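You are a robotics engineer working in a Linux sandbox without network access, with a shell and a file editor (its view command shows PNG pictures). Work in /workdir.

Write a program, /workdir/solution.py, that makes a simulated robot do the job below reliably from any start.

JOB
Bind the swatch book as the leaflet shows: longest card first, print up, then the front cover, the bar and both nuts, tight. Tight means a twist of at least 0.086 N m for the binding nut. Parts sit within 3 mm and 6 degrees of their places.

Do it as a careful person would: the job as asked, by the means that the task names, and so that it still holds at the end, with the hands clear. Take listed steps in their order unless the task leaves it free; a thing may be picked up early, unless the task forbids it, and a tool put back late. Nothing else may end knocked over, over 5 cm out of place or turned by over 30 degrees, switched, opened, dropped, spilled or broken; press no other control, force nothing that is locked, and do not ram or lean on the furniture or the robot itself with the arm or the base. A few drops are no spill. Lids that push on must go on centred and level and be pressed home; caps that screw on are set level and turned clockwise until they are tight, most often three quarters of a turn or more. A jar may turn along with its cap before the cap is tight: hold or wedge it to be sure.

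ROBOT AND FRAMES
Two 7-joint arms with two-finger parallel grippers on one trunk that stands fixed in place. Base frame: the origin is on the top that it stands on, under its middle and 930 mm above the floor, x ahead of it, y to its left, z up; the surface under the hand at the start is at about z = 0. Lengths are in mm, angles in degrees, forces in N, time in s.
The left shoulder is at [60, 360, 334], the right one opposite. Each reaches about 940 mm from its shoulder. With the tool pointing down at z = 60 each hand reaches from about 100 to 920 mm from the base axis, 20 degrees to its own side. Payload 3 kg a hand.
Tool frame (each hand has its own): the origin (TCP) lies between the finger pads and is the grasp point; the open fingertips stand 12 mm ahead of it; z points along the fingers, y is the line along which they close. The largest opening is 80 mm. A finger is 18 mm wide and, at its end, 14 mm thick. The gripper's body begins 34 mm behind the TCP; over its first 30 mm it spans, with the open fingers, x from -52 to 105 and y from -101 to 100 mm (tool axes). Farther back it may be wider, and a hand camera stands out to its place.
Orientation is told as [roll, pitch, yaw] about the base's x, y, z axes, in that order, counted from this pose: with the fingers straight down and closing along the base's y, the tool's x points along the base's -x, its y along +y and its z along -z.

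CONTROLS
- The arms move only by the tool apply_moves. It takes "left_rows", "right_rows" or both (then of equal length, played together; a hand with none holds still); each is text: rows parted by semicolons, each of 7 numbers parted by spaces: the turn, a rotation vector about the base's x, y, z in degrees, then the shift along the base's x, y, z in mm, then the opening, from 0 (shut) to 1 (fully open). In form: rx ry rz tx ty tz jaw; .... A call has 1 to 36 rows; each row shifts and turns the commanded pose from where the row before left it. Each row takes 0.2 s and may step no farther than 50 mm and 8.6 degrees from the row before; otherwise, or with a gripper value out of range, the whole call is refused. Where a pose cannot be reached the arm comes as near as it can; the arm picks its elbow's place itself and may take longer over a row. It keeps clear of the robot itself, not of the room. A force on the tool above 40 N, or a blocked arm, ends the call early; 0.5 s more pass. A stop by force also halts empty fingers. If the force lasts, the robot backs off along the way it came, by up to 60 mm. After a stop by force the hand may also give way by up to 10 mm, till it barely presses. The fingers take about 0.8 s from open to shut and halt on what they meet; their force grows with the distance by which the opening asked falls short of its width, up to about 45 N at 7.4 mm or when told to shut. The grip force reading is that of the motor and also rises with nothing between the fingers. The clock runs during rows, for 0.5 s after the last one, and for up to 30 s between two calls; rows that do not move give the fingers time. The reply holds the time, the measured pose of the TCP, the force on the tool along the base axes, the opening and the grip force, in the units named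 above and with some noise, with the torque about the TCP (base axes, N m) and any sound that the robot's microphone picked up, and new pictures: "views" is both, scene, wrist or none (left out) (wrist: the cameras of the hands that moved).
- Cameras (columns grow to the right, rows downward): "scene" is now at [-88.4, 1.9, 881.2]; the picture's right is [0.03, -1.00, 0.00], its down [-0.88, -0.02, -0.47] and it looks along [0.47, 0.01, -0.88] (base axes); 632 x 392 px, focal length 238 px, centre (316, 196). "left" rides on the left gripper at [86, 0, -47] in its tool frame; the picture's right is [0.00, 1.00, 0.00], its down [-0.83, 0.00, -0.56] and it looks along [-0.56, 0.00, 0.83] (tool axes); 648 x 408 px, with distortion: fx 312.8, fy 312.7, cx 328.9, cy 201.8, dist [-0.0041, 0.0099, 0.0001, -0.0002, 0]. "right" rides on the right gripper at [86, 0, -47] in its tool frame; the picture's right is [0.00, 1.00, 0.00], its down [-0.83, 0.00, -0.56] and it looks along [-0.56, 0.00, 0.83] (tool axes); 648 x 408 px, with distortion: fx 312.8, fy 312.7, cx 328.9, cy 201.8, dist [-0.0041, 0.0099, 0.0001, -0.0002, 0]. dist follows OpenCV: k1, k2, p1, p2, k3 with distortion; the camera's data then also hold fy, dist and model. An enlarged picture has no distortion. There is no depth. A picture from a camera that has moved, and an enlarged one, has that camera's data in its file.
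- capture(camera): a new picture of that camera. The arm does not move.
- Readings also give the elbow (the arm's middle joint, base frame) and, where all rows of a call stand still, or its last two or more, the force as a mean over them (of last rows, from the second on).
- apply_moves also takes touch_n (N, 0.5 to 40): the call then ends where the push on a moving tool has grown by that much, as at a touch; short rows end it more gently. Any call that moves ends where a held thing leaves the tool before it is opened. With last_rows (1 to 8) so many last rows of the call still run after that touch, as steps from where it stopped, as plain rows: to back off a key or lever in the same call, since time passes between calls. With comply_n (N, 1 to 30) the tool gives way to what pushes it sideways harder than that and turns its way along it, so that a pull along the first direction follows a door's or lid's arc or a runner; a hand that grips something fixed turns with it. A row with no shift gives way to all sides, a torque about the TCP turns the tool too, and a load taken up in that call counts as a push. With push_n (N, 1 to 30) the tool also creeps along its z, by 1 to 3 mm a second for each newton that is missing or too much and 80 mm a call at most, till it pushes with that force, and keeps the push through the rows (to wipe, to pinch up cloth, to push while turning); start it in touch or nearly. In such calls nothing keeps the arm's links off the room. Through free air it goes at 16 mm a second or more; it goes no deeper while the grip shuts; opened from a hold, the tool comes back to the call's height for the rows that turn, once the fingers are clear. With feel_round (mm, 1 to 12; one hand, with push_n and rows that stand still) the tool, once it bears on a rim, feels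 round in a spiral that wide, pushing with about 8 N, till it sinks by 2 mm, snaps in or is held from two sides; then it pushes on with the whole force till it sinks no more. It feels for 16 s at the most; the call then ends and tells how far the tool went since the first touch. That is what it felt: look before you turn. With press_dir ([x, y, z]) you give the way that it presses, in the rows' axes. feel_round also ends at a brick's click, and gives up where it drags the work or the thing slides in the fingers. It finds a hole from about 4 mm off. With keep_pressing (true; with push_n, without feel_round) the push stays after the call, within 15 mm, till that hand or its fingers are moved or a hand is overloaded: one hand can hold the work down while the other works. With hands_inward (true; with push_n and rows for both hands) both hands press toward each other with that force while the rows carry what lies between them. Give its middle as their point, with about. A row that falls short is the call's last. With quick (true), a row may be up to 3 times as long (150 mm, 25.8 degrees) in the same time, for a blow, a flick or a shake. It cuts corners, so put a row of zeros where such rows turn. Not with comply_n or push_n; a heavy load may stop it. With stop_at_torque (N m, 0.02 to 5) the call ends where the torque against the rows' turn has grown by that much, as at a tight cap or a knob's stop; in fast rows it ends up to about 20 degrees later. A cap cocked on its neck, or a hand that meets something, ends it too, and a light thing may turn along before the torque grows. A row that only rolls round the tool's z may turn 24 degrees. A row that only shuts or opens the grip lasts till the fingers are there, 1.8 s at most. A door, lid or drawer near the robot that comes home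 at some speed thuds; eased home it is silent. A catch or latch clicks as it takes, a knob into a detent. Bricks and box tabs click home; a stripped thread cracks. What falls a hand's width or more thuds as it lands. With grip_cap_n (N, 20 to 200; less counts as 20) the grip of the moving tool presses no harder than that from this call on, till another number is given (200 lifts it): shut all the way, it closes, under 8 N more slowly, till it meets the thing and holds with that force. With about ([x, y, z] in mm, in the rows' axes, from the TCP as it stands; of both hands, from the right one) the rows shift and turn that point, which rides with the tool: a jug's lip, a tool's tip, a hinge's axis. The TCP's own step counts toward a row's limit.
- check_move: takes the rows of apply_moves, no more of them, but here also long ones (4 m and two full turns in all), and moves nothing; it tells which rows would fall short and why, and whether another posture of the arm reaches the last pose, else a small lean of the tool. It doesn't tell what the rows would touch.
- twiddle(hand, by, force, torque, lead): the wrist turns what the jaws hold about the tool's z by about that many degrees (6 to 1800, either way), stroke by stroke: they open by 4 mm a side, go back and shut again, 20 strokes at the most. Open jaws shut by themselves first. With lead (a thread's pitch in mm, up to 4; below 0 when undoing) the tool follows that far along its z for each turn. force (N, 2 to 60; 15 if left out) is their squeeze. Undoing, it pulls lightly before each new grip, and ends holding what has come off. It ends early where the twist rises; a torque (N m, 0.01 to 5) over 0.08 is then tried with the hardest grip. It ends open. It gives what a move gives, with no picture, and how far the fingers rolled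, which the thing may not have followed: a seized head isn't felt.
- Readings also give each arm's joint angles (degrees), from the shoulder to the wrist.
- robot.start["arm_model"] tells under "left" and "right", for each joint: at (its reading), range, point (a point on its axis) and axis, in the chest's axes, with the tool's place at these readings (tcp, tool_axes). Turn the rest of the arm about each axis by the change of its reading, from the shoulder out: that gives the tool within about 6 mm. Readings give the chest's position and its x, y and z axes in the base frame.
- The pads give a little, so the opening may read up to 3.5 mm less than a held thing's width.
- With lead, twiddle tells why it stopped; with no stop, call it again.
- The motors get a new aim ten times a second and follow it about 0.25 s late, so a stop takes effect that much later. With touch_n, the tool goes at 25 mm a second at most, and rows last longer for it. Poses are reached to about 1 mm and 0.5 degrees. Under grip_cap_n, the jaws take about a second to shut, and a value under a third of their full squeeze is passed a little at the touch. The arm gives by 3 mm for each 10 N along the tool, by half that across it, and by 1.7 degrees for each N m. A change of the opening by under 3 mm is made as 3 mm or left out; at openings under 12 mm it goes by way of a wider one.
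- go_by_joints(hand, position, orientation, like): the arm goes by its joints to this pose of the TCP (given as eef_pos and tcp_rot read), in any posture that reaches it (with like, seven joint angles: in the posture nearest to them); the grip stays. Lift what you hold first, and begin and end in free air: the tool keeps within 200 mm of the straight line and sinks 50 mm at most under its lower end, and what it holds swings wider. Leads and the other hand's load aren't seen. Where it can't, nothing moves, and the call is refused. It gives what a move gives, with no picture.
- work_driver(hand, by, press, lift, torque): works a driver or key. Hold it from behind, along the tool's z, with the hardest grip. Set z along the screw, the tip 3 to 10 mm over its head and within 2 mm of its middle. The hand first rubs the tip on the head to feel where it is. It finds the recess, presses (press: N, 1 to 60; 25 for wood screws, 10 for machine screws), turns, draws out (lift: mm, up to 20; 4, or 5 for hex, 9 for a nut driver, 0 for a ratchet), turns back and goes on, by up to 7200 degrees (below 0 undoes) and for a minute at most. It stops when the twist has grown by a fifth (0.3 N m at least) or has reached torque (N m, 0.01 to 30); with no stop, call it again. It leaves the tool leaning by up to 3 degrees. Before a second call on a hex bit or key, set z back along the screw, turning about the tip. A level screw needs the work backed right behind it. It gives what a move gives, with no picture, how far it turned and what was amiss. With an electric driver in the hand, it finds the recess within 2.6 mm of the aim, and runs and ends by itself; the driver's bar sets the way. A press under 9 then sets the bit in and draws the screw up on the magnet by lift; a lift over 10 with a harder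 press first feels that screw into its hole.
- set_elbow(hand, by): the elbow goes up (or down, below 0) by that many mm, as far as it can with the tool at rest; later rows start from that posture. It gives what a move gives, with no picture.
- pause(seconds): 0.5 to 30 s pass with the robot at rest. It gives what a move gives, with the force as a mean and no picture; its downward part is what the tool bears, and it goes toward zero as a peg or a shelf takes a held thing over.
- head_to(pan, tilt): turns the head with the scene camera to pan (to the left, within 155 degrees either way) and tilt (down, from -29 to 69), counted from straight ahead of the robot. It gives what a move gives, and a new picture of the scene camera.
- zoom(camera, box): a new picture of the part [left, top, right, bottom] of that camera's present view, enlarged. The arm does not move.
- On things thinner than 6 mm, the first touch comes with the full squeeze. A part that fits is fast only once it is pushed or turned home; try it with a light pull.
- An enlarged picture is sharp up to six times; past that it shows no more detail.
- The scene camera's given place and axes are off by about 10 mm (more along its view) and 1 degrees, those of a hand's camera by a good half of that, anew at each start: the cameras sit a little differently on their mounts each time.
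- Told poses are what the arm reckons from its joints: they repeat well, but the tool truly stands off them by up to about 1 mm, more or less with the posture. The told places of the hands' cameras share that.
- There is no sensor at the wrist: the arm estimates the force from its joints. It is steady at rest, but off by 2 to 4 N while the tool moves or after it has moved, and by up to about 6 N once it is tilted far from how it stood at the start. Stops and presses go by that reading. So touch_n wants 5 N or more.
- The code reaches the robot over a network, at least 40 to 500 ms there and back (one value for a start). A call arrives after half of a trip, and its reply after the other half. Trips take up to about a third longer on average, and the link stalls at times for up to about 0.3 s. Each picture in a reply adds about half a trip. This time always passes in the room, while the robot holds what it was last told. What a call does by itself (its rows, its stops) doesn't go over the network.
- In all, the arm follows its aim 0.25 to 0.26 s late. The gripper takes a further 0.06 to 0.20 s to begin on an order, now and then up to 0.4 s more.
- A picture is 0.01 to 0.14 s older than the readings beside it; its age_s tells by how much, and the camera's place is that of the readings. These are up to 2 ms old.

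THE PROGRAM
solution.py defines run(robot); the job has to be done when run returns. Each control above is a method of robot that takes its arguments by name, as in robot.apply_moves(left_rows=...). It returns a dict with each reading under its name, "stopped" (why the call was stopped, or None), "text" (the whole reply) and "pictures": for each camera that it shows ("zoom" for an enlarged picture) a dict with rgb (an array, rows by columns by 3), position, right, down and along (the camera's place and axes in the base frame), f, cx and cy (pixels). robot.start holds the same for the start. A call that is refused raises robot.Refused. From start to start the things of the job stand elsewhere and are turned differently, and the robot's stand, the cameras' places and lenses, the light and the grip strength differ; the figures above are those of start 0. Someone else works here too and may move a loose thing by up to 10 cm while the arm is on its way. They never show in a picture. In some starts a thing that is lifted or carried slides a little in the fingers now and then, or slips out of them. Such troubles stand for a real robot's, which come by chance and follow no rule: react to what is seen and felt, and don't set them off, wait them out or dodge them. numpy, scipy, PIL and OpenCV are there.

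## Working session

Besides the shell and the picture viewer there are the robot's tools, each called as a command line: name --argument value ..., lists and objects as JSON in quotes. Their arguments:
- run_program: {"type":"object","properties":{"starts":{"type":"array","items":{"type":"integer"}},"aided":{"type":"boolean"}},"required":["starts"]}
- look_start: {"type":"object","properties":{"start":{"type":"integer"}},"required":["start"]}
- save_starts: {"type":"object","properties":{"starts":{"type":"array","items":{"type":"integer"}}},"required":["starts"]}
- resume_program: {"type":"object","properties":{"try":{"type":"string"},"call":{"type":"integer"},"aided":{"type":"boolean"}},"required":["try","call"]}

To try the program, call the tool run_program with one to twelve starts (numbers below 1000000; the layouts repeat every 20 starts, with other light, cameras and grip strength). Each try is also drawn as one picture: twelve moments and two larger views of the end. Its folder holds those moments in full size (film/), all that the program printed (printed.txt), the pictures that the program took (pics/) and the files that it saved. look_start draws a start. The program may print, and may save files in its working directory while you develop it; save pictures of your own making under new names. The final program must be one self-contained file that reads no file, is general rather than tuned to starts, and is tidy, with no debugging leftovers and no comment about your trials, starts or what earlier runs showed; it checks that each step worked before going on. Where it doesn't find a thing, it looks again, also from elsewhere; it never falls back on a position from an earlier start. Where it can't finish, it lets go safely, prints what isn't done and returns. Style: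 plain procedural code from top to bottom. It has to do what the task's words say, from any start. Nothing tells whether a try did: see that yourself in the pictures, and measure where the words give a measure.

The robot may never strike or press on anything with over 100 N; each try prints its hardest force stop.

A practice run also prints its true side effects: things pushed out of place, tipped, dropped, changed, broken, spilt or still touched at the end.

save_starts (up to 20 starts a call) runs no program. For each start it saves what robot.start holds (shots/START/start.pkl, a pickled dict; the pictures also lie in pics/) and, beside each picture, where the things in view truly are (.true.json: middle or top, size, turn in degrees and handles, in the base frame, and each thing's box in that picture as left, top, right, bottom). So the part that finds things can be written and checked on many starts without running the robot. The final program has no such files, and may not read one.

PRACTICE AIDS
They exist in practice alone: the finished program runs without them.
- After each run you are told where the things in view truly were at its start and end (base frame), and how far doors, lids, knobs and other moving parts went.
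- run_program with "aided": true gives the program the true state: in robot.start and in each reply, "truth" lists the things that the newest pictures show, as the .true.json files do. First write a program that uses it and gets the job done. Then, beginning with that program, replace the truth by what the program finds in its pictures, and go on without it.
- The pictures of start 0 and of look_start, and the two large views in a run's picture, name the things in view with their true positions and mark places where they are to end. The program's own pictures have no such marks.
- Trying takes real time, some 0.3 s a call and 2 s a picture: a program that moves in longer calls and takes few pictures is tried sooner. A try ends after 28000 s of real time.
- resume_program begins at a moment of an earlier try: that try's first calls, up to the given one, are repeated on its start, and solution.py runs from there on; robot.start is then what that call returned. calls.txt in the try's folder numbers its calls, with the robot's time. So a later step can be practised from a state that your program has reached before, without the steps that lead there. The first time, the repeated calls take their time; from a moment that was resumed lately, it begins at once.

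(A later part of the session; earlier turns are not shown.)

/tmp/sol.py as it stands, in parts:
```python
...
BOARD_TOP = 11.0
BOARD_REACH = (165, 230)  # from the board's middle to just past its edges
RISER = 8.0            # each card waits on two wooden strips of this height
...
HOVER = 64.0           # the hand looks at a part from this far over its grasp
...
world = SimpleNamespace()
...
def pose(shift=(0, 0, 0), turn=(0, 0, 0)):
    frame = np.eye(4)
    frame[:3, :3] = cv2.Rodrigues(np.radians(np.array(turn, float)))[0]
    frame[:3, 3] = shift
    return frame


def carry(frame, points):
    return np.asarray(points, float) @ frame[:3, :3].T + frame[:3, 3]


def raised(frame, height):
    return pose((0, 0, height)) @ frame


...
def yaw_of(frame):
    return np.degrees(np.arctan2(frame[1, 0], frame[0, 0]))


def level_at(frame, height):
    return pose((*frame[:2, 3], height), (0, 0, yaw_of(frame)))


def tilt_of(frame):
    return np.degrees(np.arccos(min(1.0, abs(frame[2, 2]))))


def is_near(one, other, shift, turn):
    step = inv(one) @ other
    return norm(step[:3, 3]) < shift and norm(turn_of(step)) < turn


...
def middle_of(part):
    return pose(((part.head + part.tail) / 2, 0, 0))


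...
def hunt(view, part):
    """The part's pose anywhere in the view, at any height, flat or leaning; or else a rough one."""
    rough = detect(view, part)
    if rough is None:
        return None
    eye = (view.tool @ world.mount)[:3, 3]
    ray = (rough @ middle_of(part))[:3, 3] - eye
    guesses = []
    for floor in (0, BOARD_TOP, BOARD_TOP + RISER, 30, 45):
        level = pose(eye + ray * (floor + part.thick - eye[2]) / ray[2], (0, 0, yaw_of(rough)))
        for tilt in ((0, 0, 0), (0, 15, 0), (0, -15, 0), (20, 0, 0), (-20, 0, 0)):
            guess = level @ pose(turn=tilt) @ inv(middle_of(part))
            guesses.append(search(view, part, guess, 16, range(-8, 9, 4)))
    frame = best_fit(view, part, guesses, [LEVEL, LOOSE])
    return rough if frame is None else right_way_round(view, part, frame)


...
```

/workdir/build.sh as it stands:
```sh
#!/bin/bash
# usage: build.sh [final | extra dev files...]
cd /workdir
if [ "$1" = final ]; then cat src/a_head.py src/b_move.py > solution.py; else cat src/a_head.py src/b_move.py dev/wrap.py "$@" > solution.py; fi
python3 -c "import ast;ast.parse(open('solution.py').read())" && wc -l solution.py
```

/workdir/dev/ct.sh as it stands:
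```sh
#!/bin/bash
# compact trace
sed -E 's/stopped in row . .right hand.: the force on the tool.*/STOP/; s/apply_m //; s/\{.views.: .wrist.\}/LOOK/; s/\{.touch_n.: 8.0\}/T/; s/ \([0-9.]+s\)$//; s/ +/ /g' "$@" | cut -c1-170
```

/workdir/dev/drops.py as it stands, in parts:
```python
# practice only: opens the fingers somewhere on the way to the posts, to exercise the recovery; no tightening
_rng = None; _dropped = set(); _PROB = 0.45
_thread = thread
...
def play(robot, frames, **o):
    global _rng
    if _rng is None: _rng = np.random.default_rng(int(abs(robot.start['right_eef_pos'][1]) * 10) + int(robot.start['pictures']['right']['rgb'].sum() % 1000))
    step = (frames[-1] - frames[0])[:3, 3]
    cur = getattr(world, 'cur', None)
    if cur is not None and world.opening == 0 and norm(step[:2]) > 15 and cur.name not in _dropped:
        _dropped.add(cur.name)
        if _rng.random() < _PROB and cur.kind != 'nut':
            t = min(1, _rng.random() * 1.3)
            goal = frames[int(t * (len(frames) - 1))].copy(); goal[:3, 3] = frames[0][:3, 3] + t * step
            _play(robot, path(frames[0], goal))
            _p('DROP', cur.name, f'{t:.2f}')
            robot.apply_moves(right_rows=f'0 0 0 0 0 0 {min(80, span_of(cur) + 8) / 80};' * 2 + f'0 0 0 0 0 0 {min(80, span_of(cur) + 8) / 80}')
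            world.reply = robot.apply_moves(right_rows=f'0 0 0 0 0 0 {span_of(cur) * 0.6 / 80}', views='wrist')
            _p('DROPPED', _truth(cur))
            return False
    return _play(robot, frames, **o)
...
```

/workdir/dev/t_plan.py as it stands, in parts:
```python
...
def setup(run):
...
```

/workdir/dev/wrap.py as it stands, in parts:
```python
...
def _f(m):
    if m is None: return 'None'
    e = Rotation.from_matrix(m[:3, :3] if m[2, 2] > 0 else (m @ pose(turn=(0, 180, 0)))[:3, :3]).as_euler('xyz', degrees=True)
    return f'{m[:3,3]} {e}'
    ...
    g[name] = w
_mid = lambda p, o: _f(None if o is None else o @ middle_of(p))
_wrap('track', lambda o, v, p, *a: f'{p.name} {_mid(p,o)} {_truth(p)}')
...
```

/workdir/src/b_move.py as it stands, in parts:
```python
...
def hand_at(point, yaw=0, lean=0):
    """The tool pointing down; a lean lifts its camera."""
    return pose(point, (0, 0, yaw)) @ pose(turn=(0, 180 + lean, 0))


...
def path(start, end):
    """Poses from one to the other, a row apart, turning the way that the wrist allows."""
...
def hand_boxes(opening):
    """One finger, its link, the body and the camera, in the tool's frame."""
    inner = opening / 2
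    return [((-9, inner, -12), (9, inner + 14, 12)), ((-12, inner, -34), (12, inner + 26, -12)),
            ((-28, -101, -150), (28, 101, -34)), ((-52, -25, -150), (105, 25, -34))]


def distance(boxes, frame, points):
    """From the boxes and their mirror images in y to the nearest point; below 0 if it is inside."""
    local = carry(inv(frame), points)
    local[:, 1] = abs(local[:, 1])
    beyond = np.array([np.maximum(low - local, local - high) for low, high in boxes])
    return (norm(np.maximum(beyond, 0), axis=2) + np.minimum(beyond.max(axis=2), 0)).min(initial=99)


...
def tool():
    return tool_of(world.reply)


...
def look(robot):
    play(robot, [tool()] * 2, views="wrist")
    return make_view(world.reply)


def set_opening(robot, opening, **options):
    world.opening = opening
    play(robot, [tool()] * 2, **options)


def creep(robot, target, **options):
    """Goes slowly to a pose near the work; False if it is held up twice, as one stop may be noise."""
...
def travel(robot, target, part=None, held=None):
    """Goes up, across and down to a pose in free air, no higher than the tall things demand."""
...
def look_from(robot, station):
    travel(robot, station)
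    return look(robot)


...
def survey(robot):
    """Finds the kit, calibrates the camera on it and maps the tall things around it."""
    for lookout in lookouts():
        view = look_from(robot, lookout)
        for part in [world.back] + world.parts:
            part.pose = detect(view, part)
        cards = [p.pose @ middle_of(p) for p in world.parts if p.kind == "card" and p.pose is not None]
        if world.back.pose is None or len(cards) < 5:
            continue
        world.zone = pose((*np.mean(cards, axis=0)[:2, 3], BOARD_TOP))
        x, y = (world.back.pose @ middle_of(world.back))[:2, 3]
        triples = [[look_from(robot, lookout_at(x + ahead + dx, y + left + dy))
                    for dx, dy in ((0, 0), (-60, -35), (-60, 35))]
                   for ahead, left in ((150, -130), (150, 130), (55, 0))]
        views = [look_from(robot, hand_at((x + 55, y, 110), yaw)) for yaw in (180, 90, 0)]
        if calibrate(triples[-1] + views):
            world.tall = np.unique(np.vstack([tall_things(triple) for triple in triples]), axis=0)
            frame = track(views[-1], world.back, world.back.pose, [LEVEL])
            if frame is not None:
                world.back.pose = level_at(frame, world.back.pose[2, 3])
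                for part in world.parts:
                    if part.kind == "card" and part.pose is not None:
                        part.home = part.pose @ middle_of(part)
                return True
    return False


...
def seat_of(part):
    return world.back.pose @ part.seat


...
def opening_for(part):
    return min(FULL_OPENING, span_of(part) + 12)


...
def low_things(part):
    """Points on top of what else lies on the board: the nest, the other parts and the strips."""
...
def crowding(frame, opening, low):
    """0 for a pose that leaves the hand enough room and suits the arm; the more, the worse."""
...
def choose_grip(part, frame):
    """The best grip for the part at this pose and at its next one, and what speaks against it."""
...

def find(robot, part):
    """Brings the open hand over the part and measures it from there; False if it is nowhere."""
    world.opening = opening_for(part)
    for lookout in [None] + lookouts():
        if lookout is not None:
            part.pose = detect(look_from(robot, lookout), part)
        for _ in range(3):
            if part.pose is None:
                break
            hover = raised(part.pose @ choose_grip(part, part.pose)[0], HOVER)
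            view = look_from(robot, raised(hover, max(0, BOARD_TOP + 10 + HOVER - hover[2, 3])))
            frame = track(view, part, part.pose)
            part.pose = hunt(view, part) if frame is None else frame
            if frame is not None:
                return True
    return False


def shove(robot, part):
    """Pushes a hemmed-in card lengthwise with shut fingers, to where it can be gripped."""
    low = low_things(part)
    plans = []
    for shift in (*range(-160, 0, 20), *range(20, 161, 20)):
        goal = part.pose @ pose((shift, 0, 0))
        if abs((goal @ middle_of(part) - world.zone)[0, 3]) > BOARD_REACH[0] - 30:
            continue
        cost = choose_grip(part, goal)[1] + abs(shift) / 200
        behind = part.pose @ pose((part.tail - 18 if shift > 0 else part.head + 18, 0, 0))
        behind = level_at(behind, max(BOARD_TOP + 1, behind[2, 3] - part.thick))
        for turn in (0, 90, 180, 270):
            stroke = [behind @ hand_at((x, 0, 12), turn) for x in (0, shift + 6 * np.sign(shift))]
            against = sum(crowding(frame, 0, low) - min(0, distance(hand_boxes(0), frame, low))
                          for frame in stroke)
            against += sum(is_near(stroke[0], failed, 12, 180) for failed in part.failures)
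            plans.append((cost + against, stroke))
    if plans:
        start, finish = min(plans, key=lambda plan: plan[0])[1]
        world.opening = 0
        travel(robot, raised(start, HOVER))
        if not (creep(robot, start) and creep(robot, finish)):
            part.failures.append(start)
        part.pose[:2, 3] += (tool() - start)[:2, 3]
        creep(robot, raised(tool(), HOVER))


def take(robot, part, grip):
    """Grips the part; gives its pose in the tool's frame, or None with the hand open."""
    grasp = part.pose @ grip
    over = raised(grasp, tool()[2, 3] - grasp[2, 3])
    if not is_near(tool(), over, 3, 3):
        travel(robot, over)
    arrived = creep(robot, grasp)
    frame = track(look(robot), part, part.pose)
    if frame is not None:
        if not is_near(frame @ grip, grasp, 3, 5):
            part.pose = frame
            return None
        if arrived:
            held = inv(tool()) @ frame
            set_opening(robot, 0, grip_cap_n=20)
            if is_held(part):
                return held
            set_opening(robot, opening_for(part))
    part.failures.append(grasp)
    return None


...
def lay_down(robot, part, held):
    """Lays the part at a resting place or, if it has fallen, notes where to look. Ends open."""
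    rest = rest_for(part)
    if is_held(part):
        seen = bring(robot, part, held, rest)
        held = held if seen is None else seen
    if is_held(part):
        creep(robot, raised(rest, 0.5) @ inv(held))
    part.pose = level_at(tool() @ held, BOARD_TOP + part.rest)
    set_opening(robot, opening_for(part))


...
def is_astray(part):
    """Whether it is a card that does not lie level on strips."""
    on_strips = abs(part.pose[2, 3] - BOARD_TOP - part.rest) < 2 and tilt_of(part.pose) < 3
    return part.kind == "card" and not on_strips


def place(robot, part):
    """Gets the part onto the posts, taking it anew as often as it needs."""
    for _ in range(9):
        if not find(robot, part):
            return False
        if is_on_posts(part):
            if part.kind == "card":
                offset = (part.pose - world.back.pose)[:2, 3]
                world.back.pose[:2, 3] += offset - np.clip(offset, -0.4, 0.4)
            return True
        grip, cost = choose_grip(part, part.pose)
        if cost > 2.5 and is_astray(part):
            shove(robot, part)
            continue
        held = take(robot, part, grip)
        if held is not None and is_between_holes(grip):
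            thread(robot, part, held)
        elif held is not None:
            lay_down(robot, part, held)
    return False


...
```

```bash
cd /workdir && echo == 63; sed -n 92,135p runs/020_start63/trace.txt | dev/ct.sh | grep -v LOOK | cut -c1-140; echo == 76; sed -n 158,166p runs/020_start76/trace.txt | dev/ct.sh | grep -v LOOK| cut -c1-140; sed -n 186,267p runs/020_start76/trace.txt | dev/ct.sh | grep -v LOOK| cut -c1-140
```

```text
== 63
DROP green card 1.00
#66 108.9 3 [381.1, 5.4, 75.2] [0.1, 0.0, 0.0] F [-0.9, -0.3, 0.8] w 56.4 
DROPPED T[340.0, 5.0, 42.0] -92.0 16
 measure_held None
#69 114.4 1 [381.4, 5.4, 74.9] [0.1, 0.0, 0.0] F [-0.8, -0.3, 0.7] w 59.5 
 lay_down LAID green card [339.4 5.4 22. ] [ 0. 0. -0.1]
 choose_grip [10. 0. 10.] [ 0. -0. 0.] cost 1.80
#70 116.2 3 [381.1, 5.1, 96.4] [0.1, 0.0, 0.0] F [-1.5, -0.2, -0.6] w 59.5 
 track green card None T[340.0, 5.0, 42.0] -92.0 16
 hunt green card [355.6 4.8 46.5] [ 2.5 2.2 175.5] T[340.0, 5.0, 42.0] -92.0 16
 choose_grip [10. 0. 4.] [ 0. -0. 0.] cost 0.00
#72 123.9 24 [313.5, 7.2, 113.1] [2.3, 2.1, 175.2] F [-0.8, 0.0, 0.7] w 59.5 
 track green card [359.5 5.2 46.6] [ 2.7 2. -178.9] T[340.0, 5.0, 42.0] -92.0 16
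 choose_grip [10. 0. 4.] [ 0. -0. 0.] cost 0.00
#74 126.1 1 [316.7, 4.5, 113.1] [2.8, 2.1, -178.9] F [-1.7, -0.3, 1.6] w 59.5 
#75 129.3 2 T [317.4, 4.4, 48.4] [2.8, 2.1, -179.0] F [-1.8, -0.4, 1.5] w 59.5 
 track green card [361.7 5.9 46.3] [ 2.7 2. -176.4] T[340.0, 5.0, 42.0] -92.0 16
#77 131.6 1 {'grip_cap_n': 20} [317.4, 4.5, 48.6] [2.8, 2.2, -179.0] F [-1.6, -0.4, 1.5] w 47.1 
#78 133.2 1 T [317.1, 4.8, 74.5] [2.8, 2.1, -179.0] F [-1.8, -0.5, 0.3] w 47.1 
#79 138.6 23 [384.3, 4.3, 74.4] [-0.2, -0.1, -2.4] F [-1.4, 0.4, 0.2] w 47.1 
 measure_held [ 6.6 -3.4 3.3] [-2.2 -1.2 -6.5]
#81 142.2 1 [379.3, 2.4, 75.0] [-1.8, -1.5, -6.9] F [-1.9, 0.6, 0.6] w 47.1 
 measure_held [ 6.2 -3.1 4. ] [-2.1 -1.4 -6.5]
#83 144.4 1 T [378.5, 1.8, 66.6] [-2.4, -1.1, -6.9] F [-0.1, 0.5, 2.6] w 47.1 STOP
#84 145.6 1 T [378.4, 2.7, 65.7] [-1.9, -1.3, -6.6] F [-1.0, 0.7, 0.1] w 46.8 STOP
#85 162.6 4 {'push_n': 5, 'feel_round': 2, 'press_dir': [0, 0, -1]} [382.2, 0.5, 64.2] [-2.2, -1.1, -6.2] F [-0.5, 4.6, 4.8] w 47.3 ['the ri
 measure_held [ 7.3 -1.3 2.3] [-2.4 4.8 -2.4]
#87 166.2 1 T [381.2, -0.9, 71.9] [-2.3, -1.1, -5.4] F [-2.1, 1.9, 0.8] w 47.3 
#88 167.0 1 T [381.8, -0.1, 75.1] [-2.4, -1.1, -5.9] F [-2.3, -0.2, 1.5] w 47.3 
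#89 167.8 1 [378.1, 2.0, 74.8] [-1.9, -1.6, -6.4] F [-1.8, -0.9, 2.1] w 47.3 
 measure_held [ 7.2 -1.3 2.3] [-2.1 4.9 -2.4]
#91 171.3 1 [378.9, 3.8, 74.1] [-2.3, 4.7, -2.9] F [-1.9, 0.4, 1.4] w 47.3 
 measure_held [ 7.2 -1.3 2.3] [-2.1 4.9 -2.4]
#93 173.2 1 T [379.3, 3.8, 71.6] [-2.3, 4.9, -2.6] F [-1.1, 0.9, 0.8] w 47.3 STOP
== 76
#101 186.3 2 T [487.0, 66.9, 25.8] [0.1, 0.0, 0.0] F [-0.2, -1.0, -1.9] w 60.5 
 track white card [450.4 67.1 21.9] [-0. -0.1 0.1] T[450.0, 67.0, 21.0] -90.0 0
#103 188.7 1 {'grip_cap_n': 20} [486.9, 66.7, 25.8] [-0.4, 0.1, 0.0] F [-0.2, -0.8, -1.2] w 47.2 
#104 190.7 2 T [486.7, 66.9, 64.8] [-0.4, 0.0, 0.0] F [-0.7, 0.9, -3.0] w 42.9 stopped in row 2 (right hand): the held thing left the tool; 
 measure_held None
#106 192.9 1 [486.7, 66.8, 64.8] [-0.4, 0.1, 0.0] F [-0.9, 0.4, -2.1] w 59.9 
 lay_down LAID white card [450.1 67. 22. ] [0. 0. 0.1]
 choose_grip [30. 0. 9.5] [ 0. -0. 0.] cost 1.56
#118 214.2 3 [434.7, -11.4, 96.4] [0.1, 0.1, 0.0] F [-0.2, -0.2, -0.8] w 60.2 
 track white card None T[378.0, -5.0, 20.0] -90.0 19
 hunt white card [392. 1. 1.2] [ 19.9 0.8 179.4] T[378.0, -5.0, 20.0] -90.0 19
 choose_grip [-84. 0. 10.] [ 0. -0. 0.] cost 17.49
#120 222.0 25 [448.1, 5.1, 85.1] [19.6, 0.5, 179.2] F [-0.1, 1.1, -3.1] w 60.2 
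 track white card None T[378.0, -5.0, 20.0] -90.0 19
 hunt white card [377.5 -4.1 21.5] [-19.9 -0. -0.3] T[378.0, -5.0, 20.0] -90.0 19
 choose_grip [10. 0. 10.] [ 0. -0. 0.] cost 7.60
#122 229.8 25 [413.3, 0.0, 95.5] [-19.8, 0.4, -0.6] F [1.3, 2.2, -2.5] w 60.2 
 track white card [378. -4.1 21.5] [-19.9 -0. -0.4] T[378.0, -5.0, 20.0] -90.0 19
 choose_grip [10. 0. 10.] [ 0. -0. 0.] cost 7.46
#124 238.7 3 [294.6, -3.2, 94.3] [-0.3, -0.4, -0.3] F [0.0, 0.1, -1.8] w 30.0 
#125 241.9 2 T [295.7, -3.1, 30.5] [0.2, 0.3, -0.4] F [-0.3, -0.2, -0.7] w 0.0 
#126 243.6 1 T [320.6, -4.3, 30.2] [0.1, -0.2, -0.4] F [-0.8, 0.0, -1.5] w 0.0 
#127 246.8 2 T [320.6, -4.4, 94.7] [0.1, -0.2, -0.4] F [-0.6, -1.2, -1.7] w 0.0 
 shove SHOVED white card [403.6 -4.9 21.5] [-19.9 -0. -0.4]
 choose_grip [10. 0. 10.] [ 0. -0. 0.] cost 7.46
#128 248.8 4 [441.3, -0.6, 95.0] [-19.9, 0.1, -0.3] F [-0.7, 1.2, -1.7] w 59.7 
 track white card [395.7 0.1 20.7] [-16.7 0.1 -0.3] T[396.0, 0.0, 19.0] -90.0 17
 choose_grip [10. 0. 10.] [ 0. -0. 0.] cost 6.03
#130 258.3 4 [312.5, -0.1, 92.8] [0.0, 0.0, -0.4] F [-0.5, -0.9, -1.8] w 31.1 
#131 261.5 2 T [313.1, 1.0, 30.3] [0.0, 0.1, -0.5] F [-0.8, -0.4, -1.0] w 0.0 
#132 263.1 1 T [339.1, 0.6, 29.5] [-0.1, 0.2, 0.0] F [-0.6, -0.1, -2.4] w 0.0 
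#133 266.4 2 T [338.8, 0.5, 93.7] [-0.1, 0.2, 0.0] F [-1.2, -0.3, -2.4] w 0.0 
 shove SHOVED white card [422.1 0.2 20.7] [-16.7 0.1 -0.3]
 choose_grip [10. 0. 10.] [ 0. -0. 0.] cost 6.03
#134 268.3 4 [459.4, 3.1, 94.4] [-16.8, -0.1, -0.5] F [0.5, 0.5, -1.2] w 59.9 
 track white card [413.8 5.2 18.7] [-12.1 -0.2 1.4] T[414.0, 5.0, 17.0] -89.0 12
 choose_grip [10. 0. 10.] [ 0. -0. 0.] cost 4.65
#136 278.7 4 [330.9, 3.0, 91.6] [0.0, 0.2, 1.4] F [0.8, -0.3, -1.3] w 24.8 
#137 281.9 2 T [331.0, 3.6, 27.0] [-0.1, 0.3, 1.4] F [-1.6, -0.4, -1.6] w 0.0 
#138 283.6 1 T [356.7, 3.5, 27.4] [-0.2, -0.2, 1.4] F [-0.4, -0.7, -0.7] w 0.0 
#139 286.8 2 T [356.2, 3.9, 91.0] [-0.2, -0.2, 1.5] F [-0.6, 0.2, -1.9] w 0.0 
 shove SHOVED white card [439.7 5.5 18.7] [-12.1 -0.2 1.4]
 choose_grip [ 0. 0. 10.] [ 0. -0. 0.] cost 4.75
#140 288.6 3 [467.6, 8.2, 92.9] [-12.0, 0.0, 1.6] F [-1.1, 0.9, -3.1] w 59.7 
 track white card [430.8 10.1 18.4] [-12.1 0.1 2.2] T[431.0, 10.0, 17.0] -88.0 11
 choose_grip [10. 0. 10.] [ 0. -0. 0.] cost 5.06
#142 297.7 2 [513.7, 13.3, 91.5] [0.1, -0.1, 1.9] F [0.3, -0.3, -0.7] w 39.7 
#143 300.9 2 T [513.2, 13.4, 26.7] [0.0, 0.1, 2.3] F [0.1, -0.2, 0.1] w 0.0 
#144 302.6 1 T [488.9, 12.0, 27.7] [0.0, 0.0, 2.3] F [-0.4, -0.1, -1.7] w 0.0 
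#145 305.8 2 T [487.9, 12.0, 91.5] [0.0, 0.1, 2.3] F [-0.4, 0.7, -1.6] w 0.0 
 shove SHOVED white card [406. 8.9 18.4] [-12.1 0.1 2.2]
 choose_grip [10. 0. 10.] [ 0. -0. 0.] cost 5.06
#146 307.4 2 [443.2, 12.6, 92.0] [-12.3, -0.2, 2.0] F [-0.7, -0.6, -1.8] w 59.4 
 track white card [414.1 11.9 18. ] [-12. 0. 1.8] T[414.0, 11.0, 17.0] -88.0 10
 choose_grip [10. 0. 10.] [ 0. -0. 0.] cost 5.29
#148 317.8 2 [498.0, 14.1, 91.6] [-0.1, 0.0, 1.9] F [-0.1, -0.7, -2.5] w 39.4 
#149 321.0 2 T [496.2, 14.2, 27.4] [-0.1, 0.0, 2.0] F [-0.7, -0.6, -1.4] w 0.0 
#150 322.6 1 T [471.2, 14.1, 26.7] [0.3, -0.1, 1.5] F [-0.2, -0.4, -2.6] w 0.0 
#151 325.8 2 T [471.0, 13.9, 91.0] [0.3, -0.1, 1.6] F [-0.6, -1.0, -1.4] w 0.0 
 shove SHOVED white card [388.2 11.5 18. ] [-12. 0. 1.8]
 choose_grip [-35.1 0. 10. ] [ 0. -0. 0.] cost 6.11
#152 327.6 3 [380.0, 13.6, 91.3] [-12.2, -0.1, 1.9] F [0.1, 1.1, -2.9] w 59.4 
 track white card [396.6 14. 17.8] [-11.9 -0. 1.4] T[397.0, 14.0, 17.0] -89.0 10
 choose_grip [10. 0. 10.] [ 0. -0. 0.] cost 5.42
#154 340.5 12 [314.2, 12.9, 90.5] [0.1, -0.1, -88.9] F [-1.8, 0.2, -1.4] w 0.0 
#155 343.7 2 T [313.4, 11.2, 26.8] [0.1, -0.1, -88.8] F [-1.2, 0.2, -0.4] w 0.0 
#156 345.4 1 T [340.0, 12.4, 26.8] [0.1, -0.1, -88.2] F [-1.3, 0.1, -1.8] w 0.0 
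#157 348.6 2 T [339.5, 12.5, 90.1] [0.1, -0.1, -88.3] F [0.2, -0.4, -1.2] w 0.0 
 shove SHOVED white card [423. 14.4 17.8] [-11.9 -0. 1.4]
 choose_grip [10. 0. 10.] [ 0. -0. 0.] cost 5.42
#158 352.4 12 [459.6, 18.3, 91.6] [-12.3, 0.2, 1.3] F [0.2, 0.2, -1.3] w 59.4 
 track white card [419.8 15.8 27.2] [-2.2 10.3 3.5] T[419.0, 17.0, 14.0] -88.0 4
 choose_grip [0. 0. 9.8] [ 0. -0. 0.] cost 0.55
#160 354.9 2 [448.1, 18.0, 92.1] [-1.8, 10.2, 3.4] F [-0.3, 0.7, -2.8] w 59.4 
#161 358.0 2 T [447.9, 17.5, 32.1] [-2.3, 10.3, 3.6] F [-0.8, -0.6, -1.8] w 59.4 
 track white card [419.6 14.6 23.1] [-2.7 6.6 4.5] T[419.0, 17.0, 14.0] -88.0 4
#163 362.2 1 {'grip_cap_n': 20} [447.8, 17.5, 32.1] [-2.3, 10.3, 3.6] F [-0.8, -0.7, -1.7] w 0.0 
#164 363.9 1 [447.8, 17.5, 32.1] [-2.3, 10.3, 3.6] F [-0.7, -0.6, -1.7] w 60.2 
 place =========== white card False book [372.2 -44.7 15. ] [0. 0. 0.1]
```

```bash
cd /workdir && echo == 91; sed -n 148,190p runs/020_start91/trace.txt | dev/ct.sh | grep -v LOOK | cut -c1-140; sed -n 385,433p runs/020_start91/trace.txt | dev/ct.sh | grep -v LOOK | cut -c1-140; echo == 92; sed -n 44,112p runs/020_start92/trace.txt | dev/ct.sh | grep -v -E 'LOOK|choose'| cut -c1-140
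```

```text
== 91
DROPPED T[347.0, -83.0, 47.0] -89.0 53
 measure_held None
#101 193.4 1 [379.6, -86.0, 79.3] [0.6, -0.3, 0.3] F [-1.2, 0.0, -2.3] w 59.4 
 lay_down LAID purple card [347.1 -87.5 22. ] [0. 0. 0.3]
 choose_grip [10. 0. 10.] [ 0. -0. 0.] cost 8.44
#102 195.3 3 [378.3, -88.7, 91.5] [-0.4, -0.3, 0.2] F [0.9, -0.9, -2.2] w 59.4 
 track purple card None T[347.0, -46.0, 15.0] 89.0 175
 hunt purple card [346.7 -46.2 16.9] [-5.6 0.1 -1.2] T[347.0, -46.0, 15.0] 89.0 175
 choose_grip [10. 0. 10.] [ 0. -0. 0.] cost 11.51
#104 198.7 2 [379.1, -46.2, 91.2] [-5.9, 0.3, -1.6] F [0.3, -2.3, -1.1] w 59.4 
 track purple card [347. -45.7 16.4] [-5.6 -0.1 -1.2] T[347.0, -46.0, 15.0] 89.0 175
 choose_grip [10. 0. 10.] [ 0. -0. 0.] cost 11.81
#106 210.3 12 [269.2, -44.0, 89.0] [-0.1, 0.0, 88.8] F [-1.0, -1.5, -1.0] w 0.0 
#107 213.6 2 T [269.2, -43.4, 25.5] [-0.1, 0.0, 88.6] F [-1.3, 0.2, -1.8] w 0.0 
#108 216.2 2 T [315.4, -45.7, 25.2] [0.0, 0.0, 89.1] F [-1.2, 0.1, -0.5] w 0.0 
#109 219.6 2 T [314.7, -45.4, 88.5] [0.0, 0.0, 89.1] F [0.7, -2.1, -2.0] w 0.0 
 shove SHOVED purple card [393.4 -47.4 16.4] [-5.6 -0.1 -1.2]
 choose_grip [10. 0. 10.] [ 0. -0. 0.] cost 1.91
#110 223.4 12 [425.4, -46.4, 91.2] [-5.7, -0.2, -1.7] F [0.4, -1.5, -1.4] w 60.3 
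 track purple card [388.9 -45.3 16.2] [-5.6 -0.1 -0.5] T[389.0, -45.0, 15.0] 89.0 174
 choose_grip [15.1 0. 10. ] [ 0. -0. 0.] cost 3.20
#112 236.0 12 [311.0, -45.4, 89.1] [0.0, 0.3, -90.6] F [-0.7, -1.2, 0.5] w 0.0 
#113 239.3 2 T [311.9, -44.8, 24.8] [0.0, 0.1, -90.4] F [-1.0, 0.0, 1.7] w 0.0 
#114 244.3 3 T [416.5, -45.7, 25.2] [-0.1, -0.4, -90.3] F [-1.9, -0.3, -1.0] w 0.0 
#115 247.7 2 T [416.7, -45.4, 88.8] [0.0, -0.4, -90.3] F [0.6, -0.3, -2.1] w 0.0 
 shove SHOVED purple card [494.5 -46.4 16.2] [-5.6 -0.1 -0.5]
 choose_grip [10. 0. 10.] [ 0. -0. 0.] cost 2.18
#116 251.4 12 [525.6, -45.5, 90.3] [-5.6, 0.0, -0.6] F [-0.4, 0.9, 0.4] w 60.1 
 track purple card [489.8 -38.3 14.5] [0. 0.2 0.3] T[490.0, -38.0, 13.0] 90.0 180
 choose_grip [10. 0. 9.2] [ 0. -0. 0.] cost 0.43
#118 254.2 1 [522.0, -37.5, 90.1] [0.0, 0.2, 0.6] F [1.4, -1.0, -1.6] w 60.1 
#119 257.6 2 T [521.5, -38.5, 23.7] [0.0, 0.2, 0.1] F [0.8, 0.4, 2.5] w 60.1 
 track purple card [490.1 -38. 14.5] [0. 0.1 0.4] T[490.0, -38.0, 13.0] 90.0 180
#121 260.4 1 {'grip_cap_n': 20} [521.6, -38.5, 24.0] [0.0, 0.2, 0.1] F [0.7, 0.4, 2.6] w 47.0 
#122 263.5 2 T [521.2, -38.4, 80.2] [0.0, 0.2, 0.1] F [1.7, -0.6, -1.4] w 47.0 
#123 265.1 4 [380.7, -95.5, 81.0] [0.1, 0.2, 0.0] F [0.1, 0.5, 0.2] w 47.0 
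DROPPED T[371.0, -95.0, 42.0] 91.0 0
 measure_held None
#240 514.1 1 [371.6, -95.3, 86.9] [-0.1, 0.0, 90.7] F [1.5, 0.4, -1.2] w 79.9 
 lay_down LAID bar [371.7 -94.6 19. ] [0. 0. 0.4]
 choose_grip [ 0. 0. 11.5] [ 0. -0. 90.] cost 23.26
#241 515.6 3 [371.5, -95.4, 94.2] [-0.1, 0.1, 90.2] F [-0.3, 0.1, -1.4] w 79.9 
 track bar [372.6 -92.7 18. ] [-10.5 0.2 0.5] T[371.0, -95.0, 42.0] 91.0 0
 choose_grip [ 0. 0. 11.5] [ 0. 10. -90.] cost 25.51
#243 522.4 23 [372.1, -90.6, 94.5] [0.2, -0.3, -89.6] F [0.5, 0.3, 0.3] w 79.9 
#244 525.3 2 T [371.8, -90.1, 50.4] [-0.4, -0.3, -89.3] F [0.0, 0.1, 0.0] w 79.9 STOP
#245 526.4 1 T [371.9, -90.1, 50.3] [-0.4, -0.3, -89.3] F [0.4, -0.3, 1.8] w 79.9 STOP
 track bar None T[372.0, -95.0, 42.0] 91.0 0
 choose_grip [ 0. 0. 11.5] [ 0. 10. -90.] cost 26.51
#247 529.3 4 [373.1, -91.1, 92.8] [-0.3, -0.7, -89.8] F [-0.7, -1.0, 0.1] w 79.9 
 track bar None T[372.0, -95.0, 42.0] 91.0 0
 hunt bar [ 366. -116.4 26.9] [ 0. -0. -179.7] T[372.0, -95.0, 42.0] 91.0 0
 choose_grip [ 0. 0. 11.5] [ 0. -0. 90.] cost 14.69
#249 532.5 3 [366.0, -116.4, 102.3] [0.2, -0.1, -89.2] F [0.3, 1.4, -0.5] w 79.9 
 track bar [ 368.2 -117.9 26.9] [ 0. 0. 180.] T[372.0, -95.0, 42.0] 91.0 0
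 choose_grip [ 0. 0. 11.5] [ 0. -0. 90.] cost 14.71
#251 537.0 2 T [367.6, -117.4, 50.3] [0.0, 0.1, -90.0] F [-0.2, -0.2, 0.9] w 79.9 STOP
#252 538.2 1 T [367.7, -117.5, 50.3] [0.1, 0.1, -90.0] F [0.0, -0.8, 0.3] w 79.9 STOP
 track bar None T[372.0, -95.0, 42.0] 91.0 0
 choose_grip [ 0. 0. 11.5] [ 0. 20. 90.] cost 14.75
#254 541.5 6 [368.5, -118.0, 102.3] [-0.1, 20.1, -90.1] F [0.8, 0.6, -0.5] w 79.9 
 track bar [ 368.6 -102.6 26.9] [ 0. -0. -179.4] T[372.0, -95.0, 42.0] 91.0 0
 choose_grip [ 0. 0. 11.5] [ 0. -0. 90.] cost 14.72
#256 544.1 3 [368.7, -102.0, 102.8] [-0.2, -0.1, -89.5] F [-0.3, -0.8, -0.3] w 79.9 
#257 547.2 2 T [368.3, -102.5, 50.7] [0.2, 0.0, -89.5] F [-0.5, 0.3, 2.8] w 79.9 STOP
#258 548.4 1 T [368.3, -102.6, 50.5] [0.1, 0.0, -89.5] F [-0.3, 0.6, 3.2] w 79.9 STOP
 track bar None T[372.0, -95.0, 42.0] 90.0 0
 choose_grip [ 0. 0. 11.5] [ 0. -0. -90.] cost 14.77
#260 555.8 26 [368.1, -102.6, 102.3] [0.2, -0.1, 91.0] F [0.2, -0.4, -2.4] w 79.9 
 track bar None T[372.0, -95.0, 42.0] 90.0 0
 hunt bar [371.8 -95.1 46.3] [ -0. -0.2 -179.8] T[372.0, -95.0, 42.0] 90.0 0
 choose_grip [0. 0. 5.5] [ 0. -0. 90.] cost 0.00
#262 563.4 25 [373.2, -95.5, 115.7] [-0.4, 0.0, -90.2] F [-0.6, -0.3, -0.9] w 79.9 
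 track bar [371.9 -95.5 46.1] [ -0.1 -0.2 179.9] T[372.0, -95.0, 42.0] 90.0 0
 place =========== bar True book [371.5 -94.9 15. ] [0. 0. 0.1]
== 92
DROPPED T[331.0, -95.0, 39.0] -90.0 17
 measure_held None
#38 67.1 1 [381.0, -94.5, 74.0] [0.2, -0.1, 0.1] F [-0.7, -2.7, -0.4] w 59.8 
 lay_down LAID red card [329.2 -94.7 22. ] [0. 0. 0.1]
#39 68.8 3 [380.8, -94.5, 91.8] [0.2, -0.1, 0.1] F [0.4, -1.8, -1.1] w 59.8 
 track red card None T[331.0, -95.0, 39.0] -90.0 17
 hunt red card [349.2 -93.7 48.2] [ 0. 0. 176.7] T[331.0, -95.0, 39.0] -90.0 17
#41 76.4 25 [298.5, -90.0, 115.8] [-0.1, 0.4, 176.9] F [1.0, -0.9, -0.7] w 59.8 
 track red card [355.6 -93.7 50.8] [ -2.1 -1.2 177.2] T[331.0, -95.0, 39.0] -90.0 17
#43 78.5 1 [304.1, -91.5, 115.8] [-2.0, -1.1, 176.9] F [-0.4, -1.6, -0.5] w 59.8 
#44 81.4 2 T [303.3, -91.6, 55.5] [-1.9, -1.2, 177.3] F [0.4, 0.0, -0.1] w 59.8 
 track red card None T[331.0, -95.0, 39.0] -90.0 17
#46 88.7 26 [303.3, -91.1, 120.1] [1.7, 0.9, -2.9] F [-0.4, -0.5, -1.1] w 59.8 
 track red card [351.9 -94.7 50.8] [ -2.1 -1. -177.6] T[331.0, -95.0, 39.0] -90.0 17
#48 90.8 1 [299.9, -97.2, 120.1] [2.2, 1.0, 2.3] F [0.1, -0.6, 0.2] w 59.8 
#49 94.0 2 T [300.3, -97.3, 55.6] [2.1, 0.9, 2.2] F [-0.4, 0.1, -0.9] w 59.8 
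 track red card [353.5 -94.6 54.5] [ 10.4 10.2 -177.5] T[331.0, -95.0, 39.0] -90.0 17
#51 97.2 6 [301.7, -95.6, 113.5] [-10.5, -9.9, 2.7] F [0.8, -0.3, -1.9] w 59.8 
 track red card [330. -94.1 40.2] [ 0.2 16.9 -179.4] T[331.0, -95.0, 39.0] -90.0 17
#53 103.9 23 [299.3, -95.7, 113.8] [0.3, 16.8, -179.4] F [-1.6, -0.1, -1.1] w 59.8 
#54 107.6 2 T [299.0, -94.2, 35.1] [0.3, 16.8, -179.4] F [0.3, -1.1, -0.7] w 59.8 
 track red card None T[331.0, -95.0, 39.0] -90.0 17
#56 115.0 26 [299.8, -94.4, 99.3] [-0.4, -16.9, 0.4] F [0.4, -0.4, -1.8] w 59.8 
 track red card [329.1 -94.3 40.4] [ 0.1 17. -179.4] T[331.0, -95.0, 39.0] -90.0 17
#58 120.9 2 T [298.2, -94.5, 35.5] [-0.4, -17.0, 0.6] F [-0.4, 0.8, -0.6] w 59.8 
 track red card None T[331.0, -95.0, 39.0] -90.0 17
#60 128.8 27 [396.9, -94.4, 129.4] [0.4, 16.7, -179.1] F [-0.6, 0.9, -1.1] w 59.8 
 track red card [335.4 -94.4 42.6] [ 0.1 17. -179.4] T[331.0, -95.0, 39.0] -90.0 17
#62 131.0 1 [402.7, -93.8, 128.9] [0.4, 17.2, -179.4] F [-0.1, 0.2, -0.7] w 59.8 
#63 134.0 2 T [402.8, -93.5, 67.6] [-0.2, 17.2, -179.4] F [0.6, 0.6, -1.5] w 59.8 
 track red card None T[331.0, -95.0, 39.0] -90.0 17
#65 137.2 6 [403.6, -93.8, 131.0] [0.0, 37.0, -179.6] F [-0.5, 0.3, -0.9] w 59.8 
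 track red card None T[331.0, -95.0, 39.0] -90.0 17
 hunt red card [331. -94.6 38.4] [ 2.3 -18.9 0.5] T[331.0, -95.0, 39.0] -90.0 17
#67 145.1 26 [379.5, -93.8, 123.4] [2.3, -19.0, 0.6] F [-0.2, -0.1, 0.0] w 59.8 
 track red card [330.7 -94.8 40.5] [ -0.3 -17.2 0.7] T[331.0, -95.0, 39.0] -90.0 17
#69 147.2 1 [380.0, -94.4, 123.7] [0.1, -17.4, 0.8] F [0.0, -0.1, -0.5] w 59.8 
#70 150.3 2 T [378.1, -94.1, 59.6] [-0.3, -16.9, 0.9] F [1.1, -0.2, -0.8] w 59.8 
 track red card [330.6 -94.3 41.4] [ -0.2 -16.8 0.6] T[331.0, -95.0, 39.0] -90.0 17
#72 152.6 1 {'grip_cap_n': 20} [378.2, -94.2, 59.8] [-0.3, -16.9, 0.9] F [0.9, -0.2, -0.5] w 47.3 
```

```bash
cd /workdir && python3 - <<'EOF'
a=open('src/a_head.py').read(); b=open('src/b_move.py').read()
def sub(s,old,new):
    assert s.count(old)==1,(s.count(old),old); return s.replace(old,new)
a=sub(a,"for floor in (0, BOARD_TOP, BOARD_TOP + RISER, 30, 45):","for floor in (BOARD_TOP, BOARD_TOP + RISER, 30, 45, 0):")
b=sub(b,'''def find(robot, part):''','''def seek(robot, part, frame):
    """Looks for a part that was lost near this pose, from high enough to see all of it."""
    x, y = (frame @ middle_of(part))[:2, 3]
    part.pose = hunt(look_from(robot, hand_at((x, y, 150), 0, 15)), part)


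def find(robot, part):''')
b=sub(b,'''            part.pose = hunt(view, part) if frame is None else frame
            if frame is not None:
                return True
''','''            if frame is not None:
                part.pose = frame
                return True
            seek(robot, part, part.pose)
''')
i=b.index('def shove('); j=b.index('def take(')
b=b[:i]+'''def shove(robot, part):
    """Pushes a hemmed-in card lengthwise with shut fingers, to where it can be gripped."""
    low = low_things(part)
    plans = []
    for shift in (*range(-200, -30, 20), *range(40, 201, 20)):
        goal = level_at(part.pose @ pose((shift, 0, 0)), BOARD_TOP + part.thick)
        cost = choose_grip(part, goal)[1] + abs(shift) / 300
        cost += max(0, abs((goal @ middle_of(part) - world.zone)[0, 3]) - BOARD_REACH[0] + 30)
        behind = part.pose @ pose((part.tail - 18 if shift > 0 else part.head + 18, 0, 0))
        behind = level_at(behind, max(BOARD_TOP + 1, behind[2, 3] - part.thick - 2))
        for turn in (0, 90, 180, 270):
            stroke = [behind @ hand_at((x, 0, 12), turn) for x in (0, shift + 9 * np.sign(shift))]
            against = sum(crowding(frame, 0, low) - min(0, distance(hand_boxes(0), frame, low))
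                          for frame in path(*stroke))
            against += sum(is_near(stroke[0], failed, 12, 180) for failed in part.failures)
            plans.append((cost + against, stroke))
    start, finish = min(plans, key=lambda plan: plan[0])[1]
    world.opening = 0
    travel(robot, raised(start, HOVER))
    if not (creep(robot, start) and creep(robot, finish)):
        part.failures.append(start)
    creep(robot, raised(tool(), HOVER))
    world.opening = opening_for(part)
    seek(robot, part, pose((tool() - raised(start, HOVER))[:3, 3]) @ part.pose)


'''+b[j:]
b=sub(b,'''    """Lays the part at a resting place or, if it has fallen, notes where to look. Ends open."""''','''    """Lays the part at a resting place, unless it has fallen, and looks where it is. Ends open."""''')
b=sub(b,'''    part.pose = level_at(tool() @ held, BOARD_TOP + part.rest)
    set_opening(robot, opening_for(part))
''','''    set_opening(robot, opening_for(part))
    seek(robot, part, tool() @ held)
''')
b=sub(b,'''    """Whether it is a card that does not lie level on strips."""
    on_strips = abs(part.pose[2, 3] - BOARD_TOP - part.rest) < 2 and tilt_of(part.pose) < 3
    return part.kind == "card" and not on_strips
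''','''    """Whether it is a card that neither lies level on strips nor hangs on the posts."""
    on_strips = abs(part.pose[2, 3] - BOARD_TOP - part.rest) < 2 and tilt_of(part.pose) < 3
    return part.kind == "card" and not on_strips and norm((part.pose - world.back.pose)[:2, 3]) > 6
''')
b=sub(b,'''    """Gets the part onto the posts, taking it anew as often as it needs."""
    for _ in range(9):''','''    """Gets the part onto the posts, taking it anew as often as it needs."""
    for _ in range(12):''')
open('src/a_head.py','w').write(a); open('src/b_move.py','w').write(b)
d=open('dev/drops.py').read()
d=d.replace("_dropped = set(); _PROB = 0.45","_dropped = []; _PROB = 0.9").replace("cur.name not in _dropped:\n        _dropped.add(cur.name)","_dropped.count(cur.name) < 1:\n        _dropped.append(cur.name)").replace("t = min(1, _rng.random() * 1.3)","t = min(1, 0.15 + _rng.random() * 1.0)")
open('dev/drops.py','w').write(d)
w=open('dev/wrap.py').read()
w=w.replace("_mid = lambda p, o: _f(None if o is None else o @ middle_of(p))","_mid = lambda p, o: _f(None if o is None else o @ middle_of(p))")
open('dev/wrap.py','w').write(w)
EOF
cat dev/drops.py | head -20; ./build.sh dev/drops.py
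cat > /tmp/t.py <<'EOF'
import sys; sys.path.insert(0,'/workdir/dev')
from t_plan import *
import sol
class R:
    pass
def fake(run,name,mid,rot):
    x0,y0=setup(run)
    for p in world.parts:
        if p.name.startswith(name): break
        p.pose=seat_of(p); p.done=True
    p.pose=pose(mid,rot)@inv(middle_of(p))
    sol.travel=lambda r,f,*a: None
    log=[]
    def cr(r,f,**k): log.append(f); return True
    sol.creep=cr; sol.seek=lambda *a:None; sol.tool=lambda: log[-1]
    t=time.time(); sol.shove(None,p)
    print(name,mid,'start',log[0][:3,3],'finish',log[1][:3,3],'yaw',round(yaw_of(log[0]@pose(turn=(0,180,0)))),round(time.time()-t,1))
fake('020_start76','white',(378,-4,21.5),(-20,0,0))
fake('020_start91','purple',(347,-46,16.4),(-5.6,0,0))
fake('020_start91','orange',(374,-132,25),(30,0,0))
fake('020_start64','green',(332,5,16),(5,0,0))
fake('020_start64','front',(296,-35+0,20),(-15,0,0))
fake('019_start75','blue',(297,-33,14),(0,0,0))
fake('019_start61','green',(323,-118,20.5),(-14,0,-4))
fake('019_start71','yellow',(397,-28,14),(0,0,0))
EOF
export OMP_NUM_THREADS=1; python3 /tmp/t.py
```

```text
# practice only: opens the fingers somewhere on the way to the posts, to exercise the recovery; no tightening
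_rng = None; _dropped = []; _PROB = 0.9
_thread = thread
def thread(robot, part, held):
    world.cur = part
    try: return _thread(robot, part, held)
    finally: world.cur = None
_play = play
def play(robot, frames, **o):
    global _rng
    if _rng is None: _rng = np.random.default_rng(int(abs(robot.start['right_eef_pos'][1]) * 10) + int(robot.start['pictures']['right']['rgb'].sum() % 1000))
    step = (frames[-1] - frames[0])[:3, 3]
    cur = getattr(world, 'cur', None)
    if cur is not None and world.opening == 0 and norm(step[:2]) > 15 and _dropped.count(cur.name) < 1:
        _dropped.append(cur.name)
        if _rng.random() < _PROB and cur.kind != 'nut':
            t = min(1, 0.15 + _rng.random() * 1.0)
            goal = frames[int(t * (len(frames) - 1))].copy(); goal[:3, 3] = frames[0][:3, 3] + t * step
            _play(robot, path(frames[0], goal))
            _p('DROP', cur.name, f'{t:.2f}')
1133 solution.py
white (378, -4, 21.5) start [295.   -4.   28.5] finish [364.   -4.   28.5] yaw 0 11.5
purple (347, -46, 16.4) start [269. -46.  24.] finish [318. -46.  24.] yaw 90 12.4
orange (374, -132, 25) start [ 301. -132.   32.] finish [ 390. -132.   32.] yaw 90 11.5
green (332, 5, 16) start [244.   5.  24.] finish [313.   5.  24.] yaw 90 11.1
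front (296, -35, 20) start [359. -35.  27.] finish [290. -35.  27.] yaw 0 11.3
blue (297, -33, 14) start [390. -33.  24.] finish [341. -33.  24.] yaw -90 11.8
green (323, -118, 20.5) start [ 235.21 -111.92   26.75] finish [ 343.95 -119.45   26.75] yaw 86 10.3
yellow (397, -28, 14) start [465. -28.  24.] finish [316. -28.  24.] yaw -90 10.7
```

```bash
cd /workdir && python3 - <<'EOF'
b=open('src/b_move.py').read()
old='''    local = carry(inv(frame), points)
    local[:, 1] = abs(local[:, 1])
'''
new='''    local = carry(inv(frame), points[abs(points[:, 0] - frame[0, 3]) < 160])
    local[:, 1] = abs(local[:, 1])
'''
assert old in b
# keep the plain form; the saving is small
EOF
sed -i 's/    if part.kind == .nut.: raise _Stop/    if part.name == "purple card": raise _Stop/' dev/drops.py; ./build.sh dev/drops.py
```

```text
1133 solution.py
```

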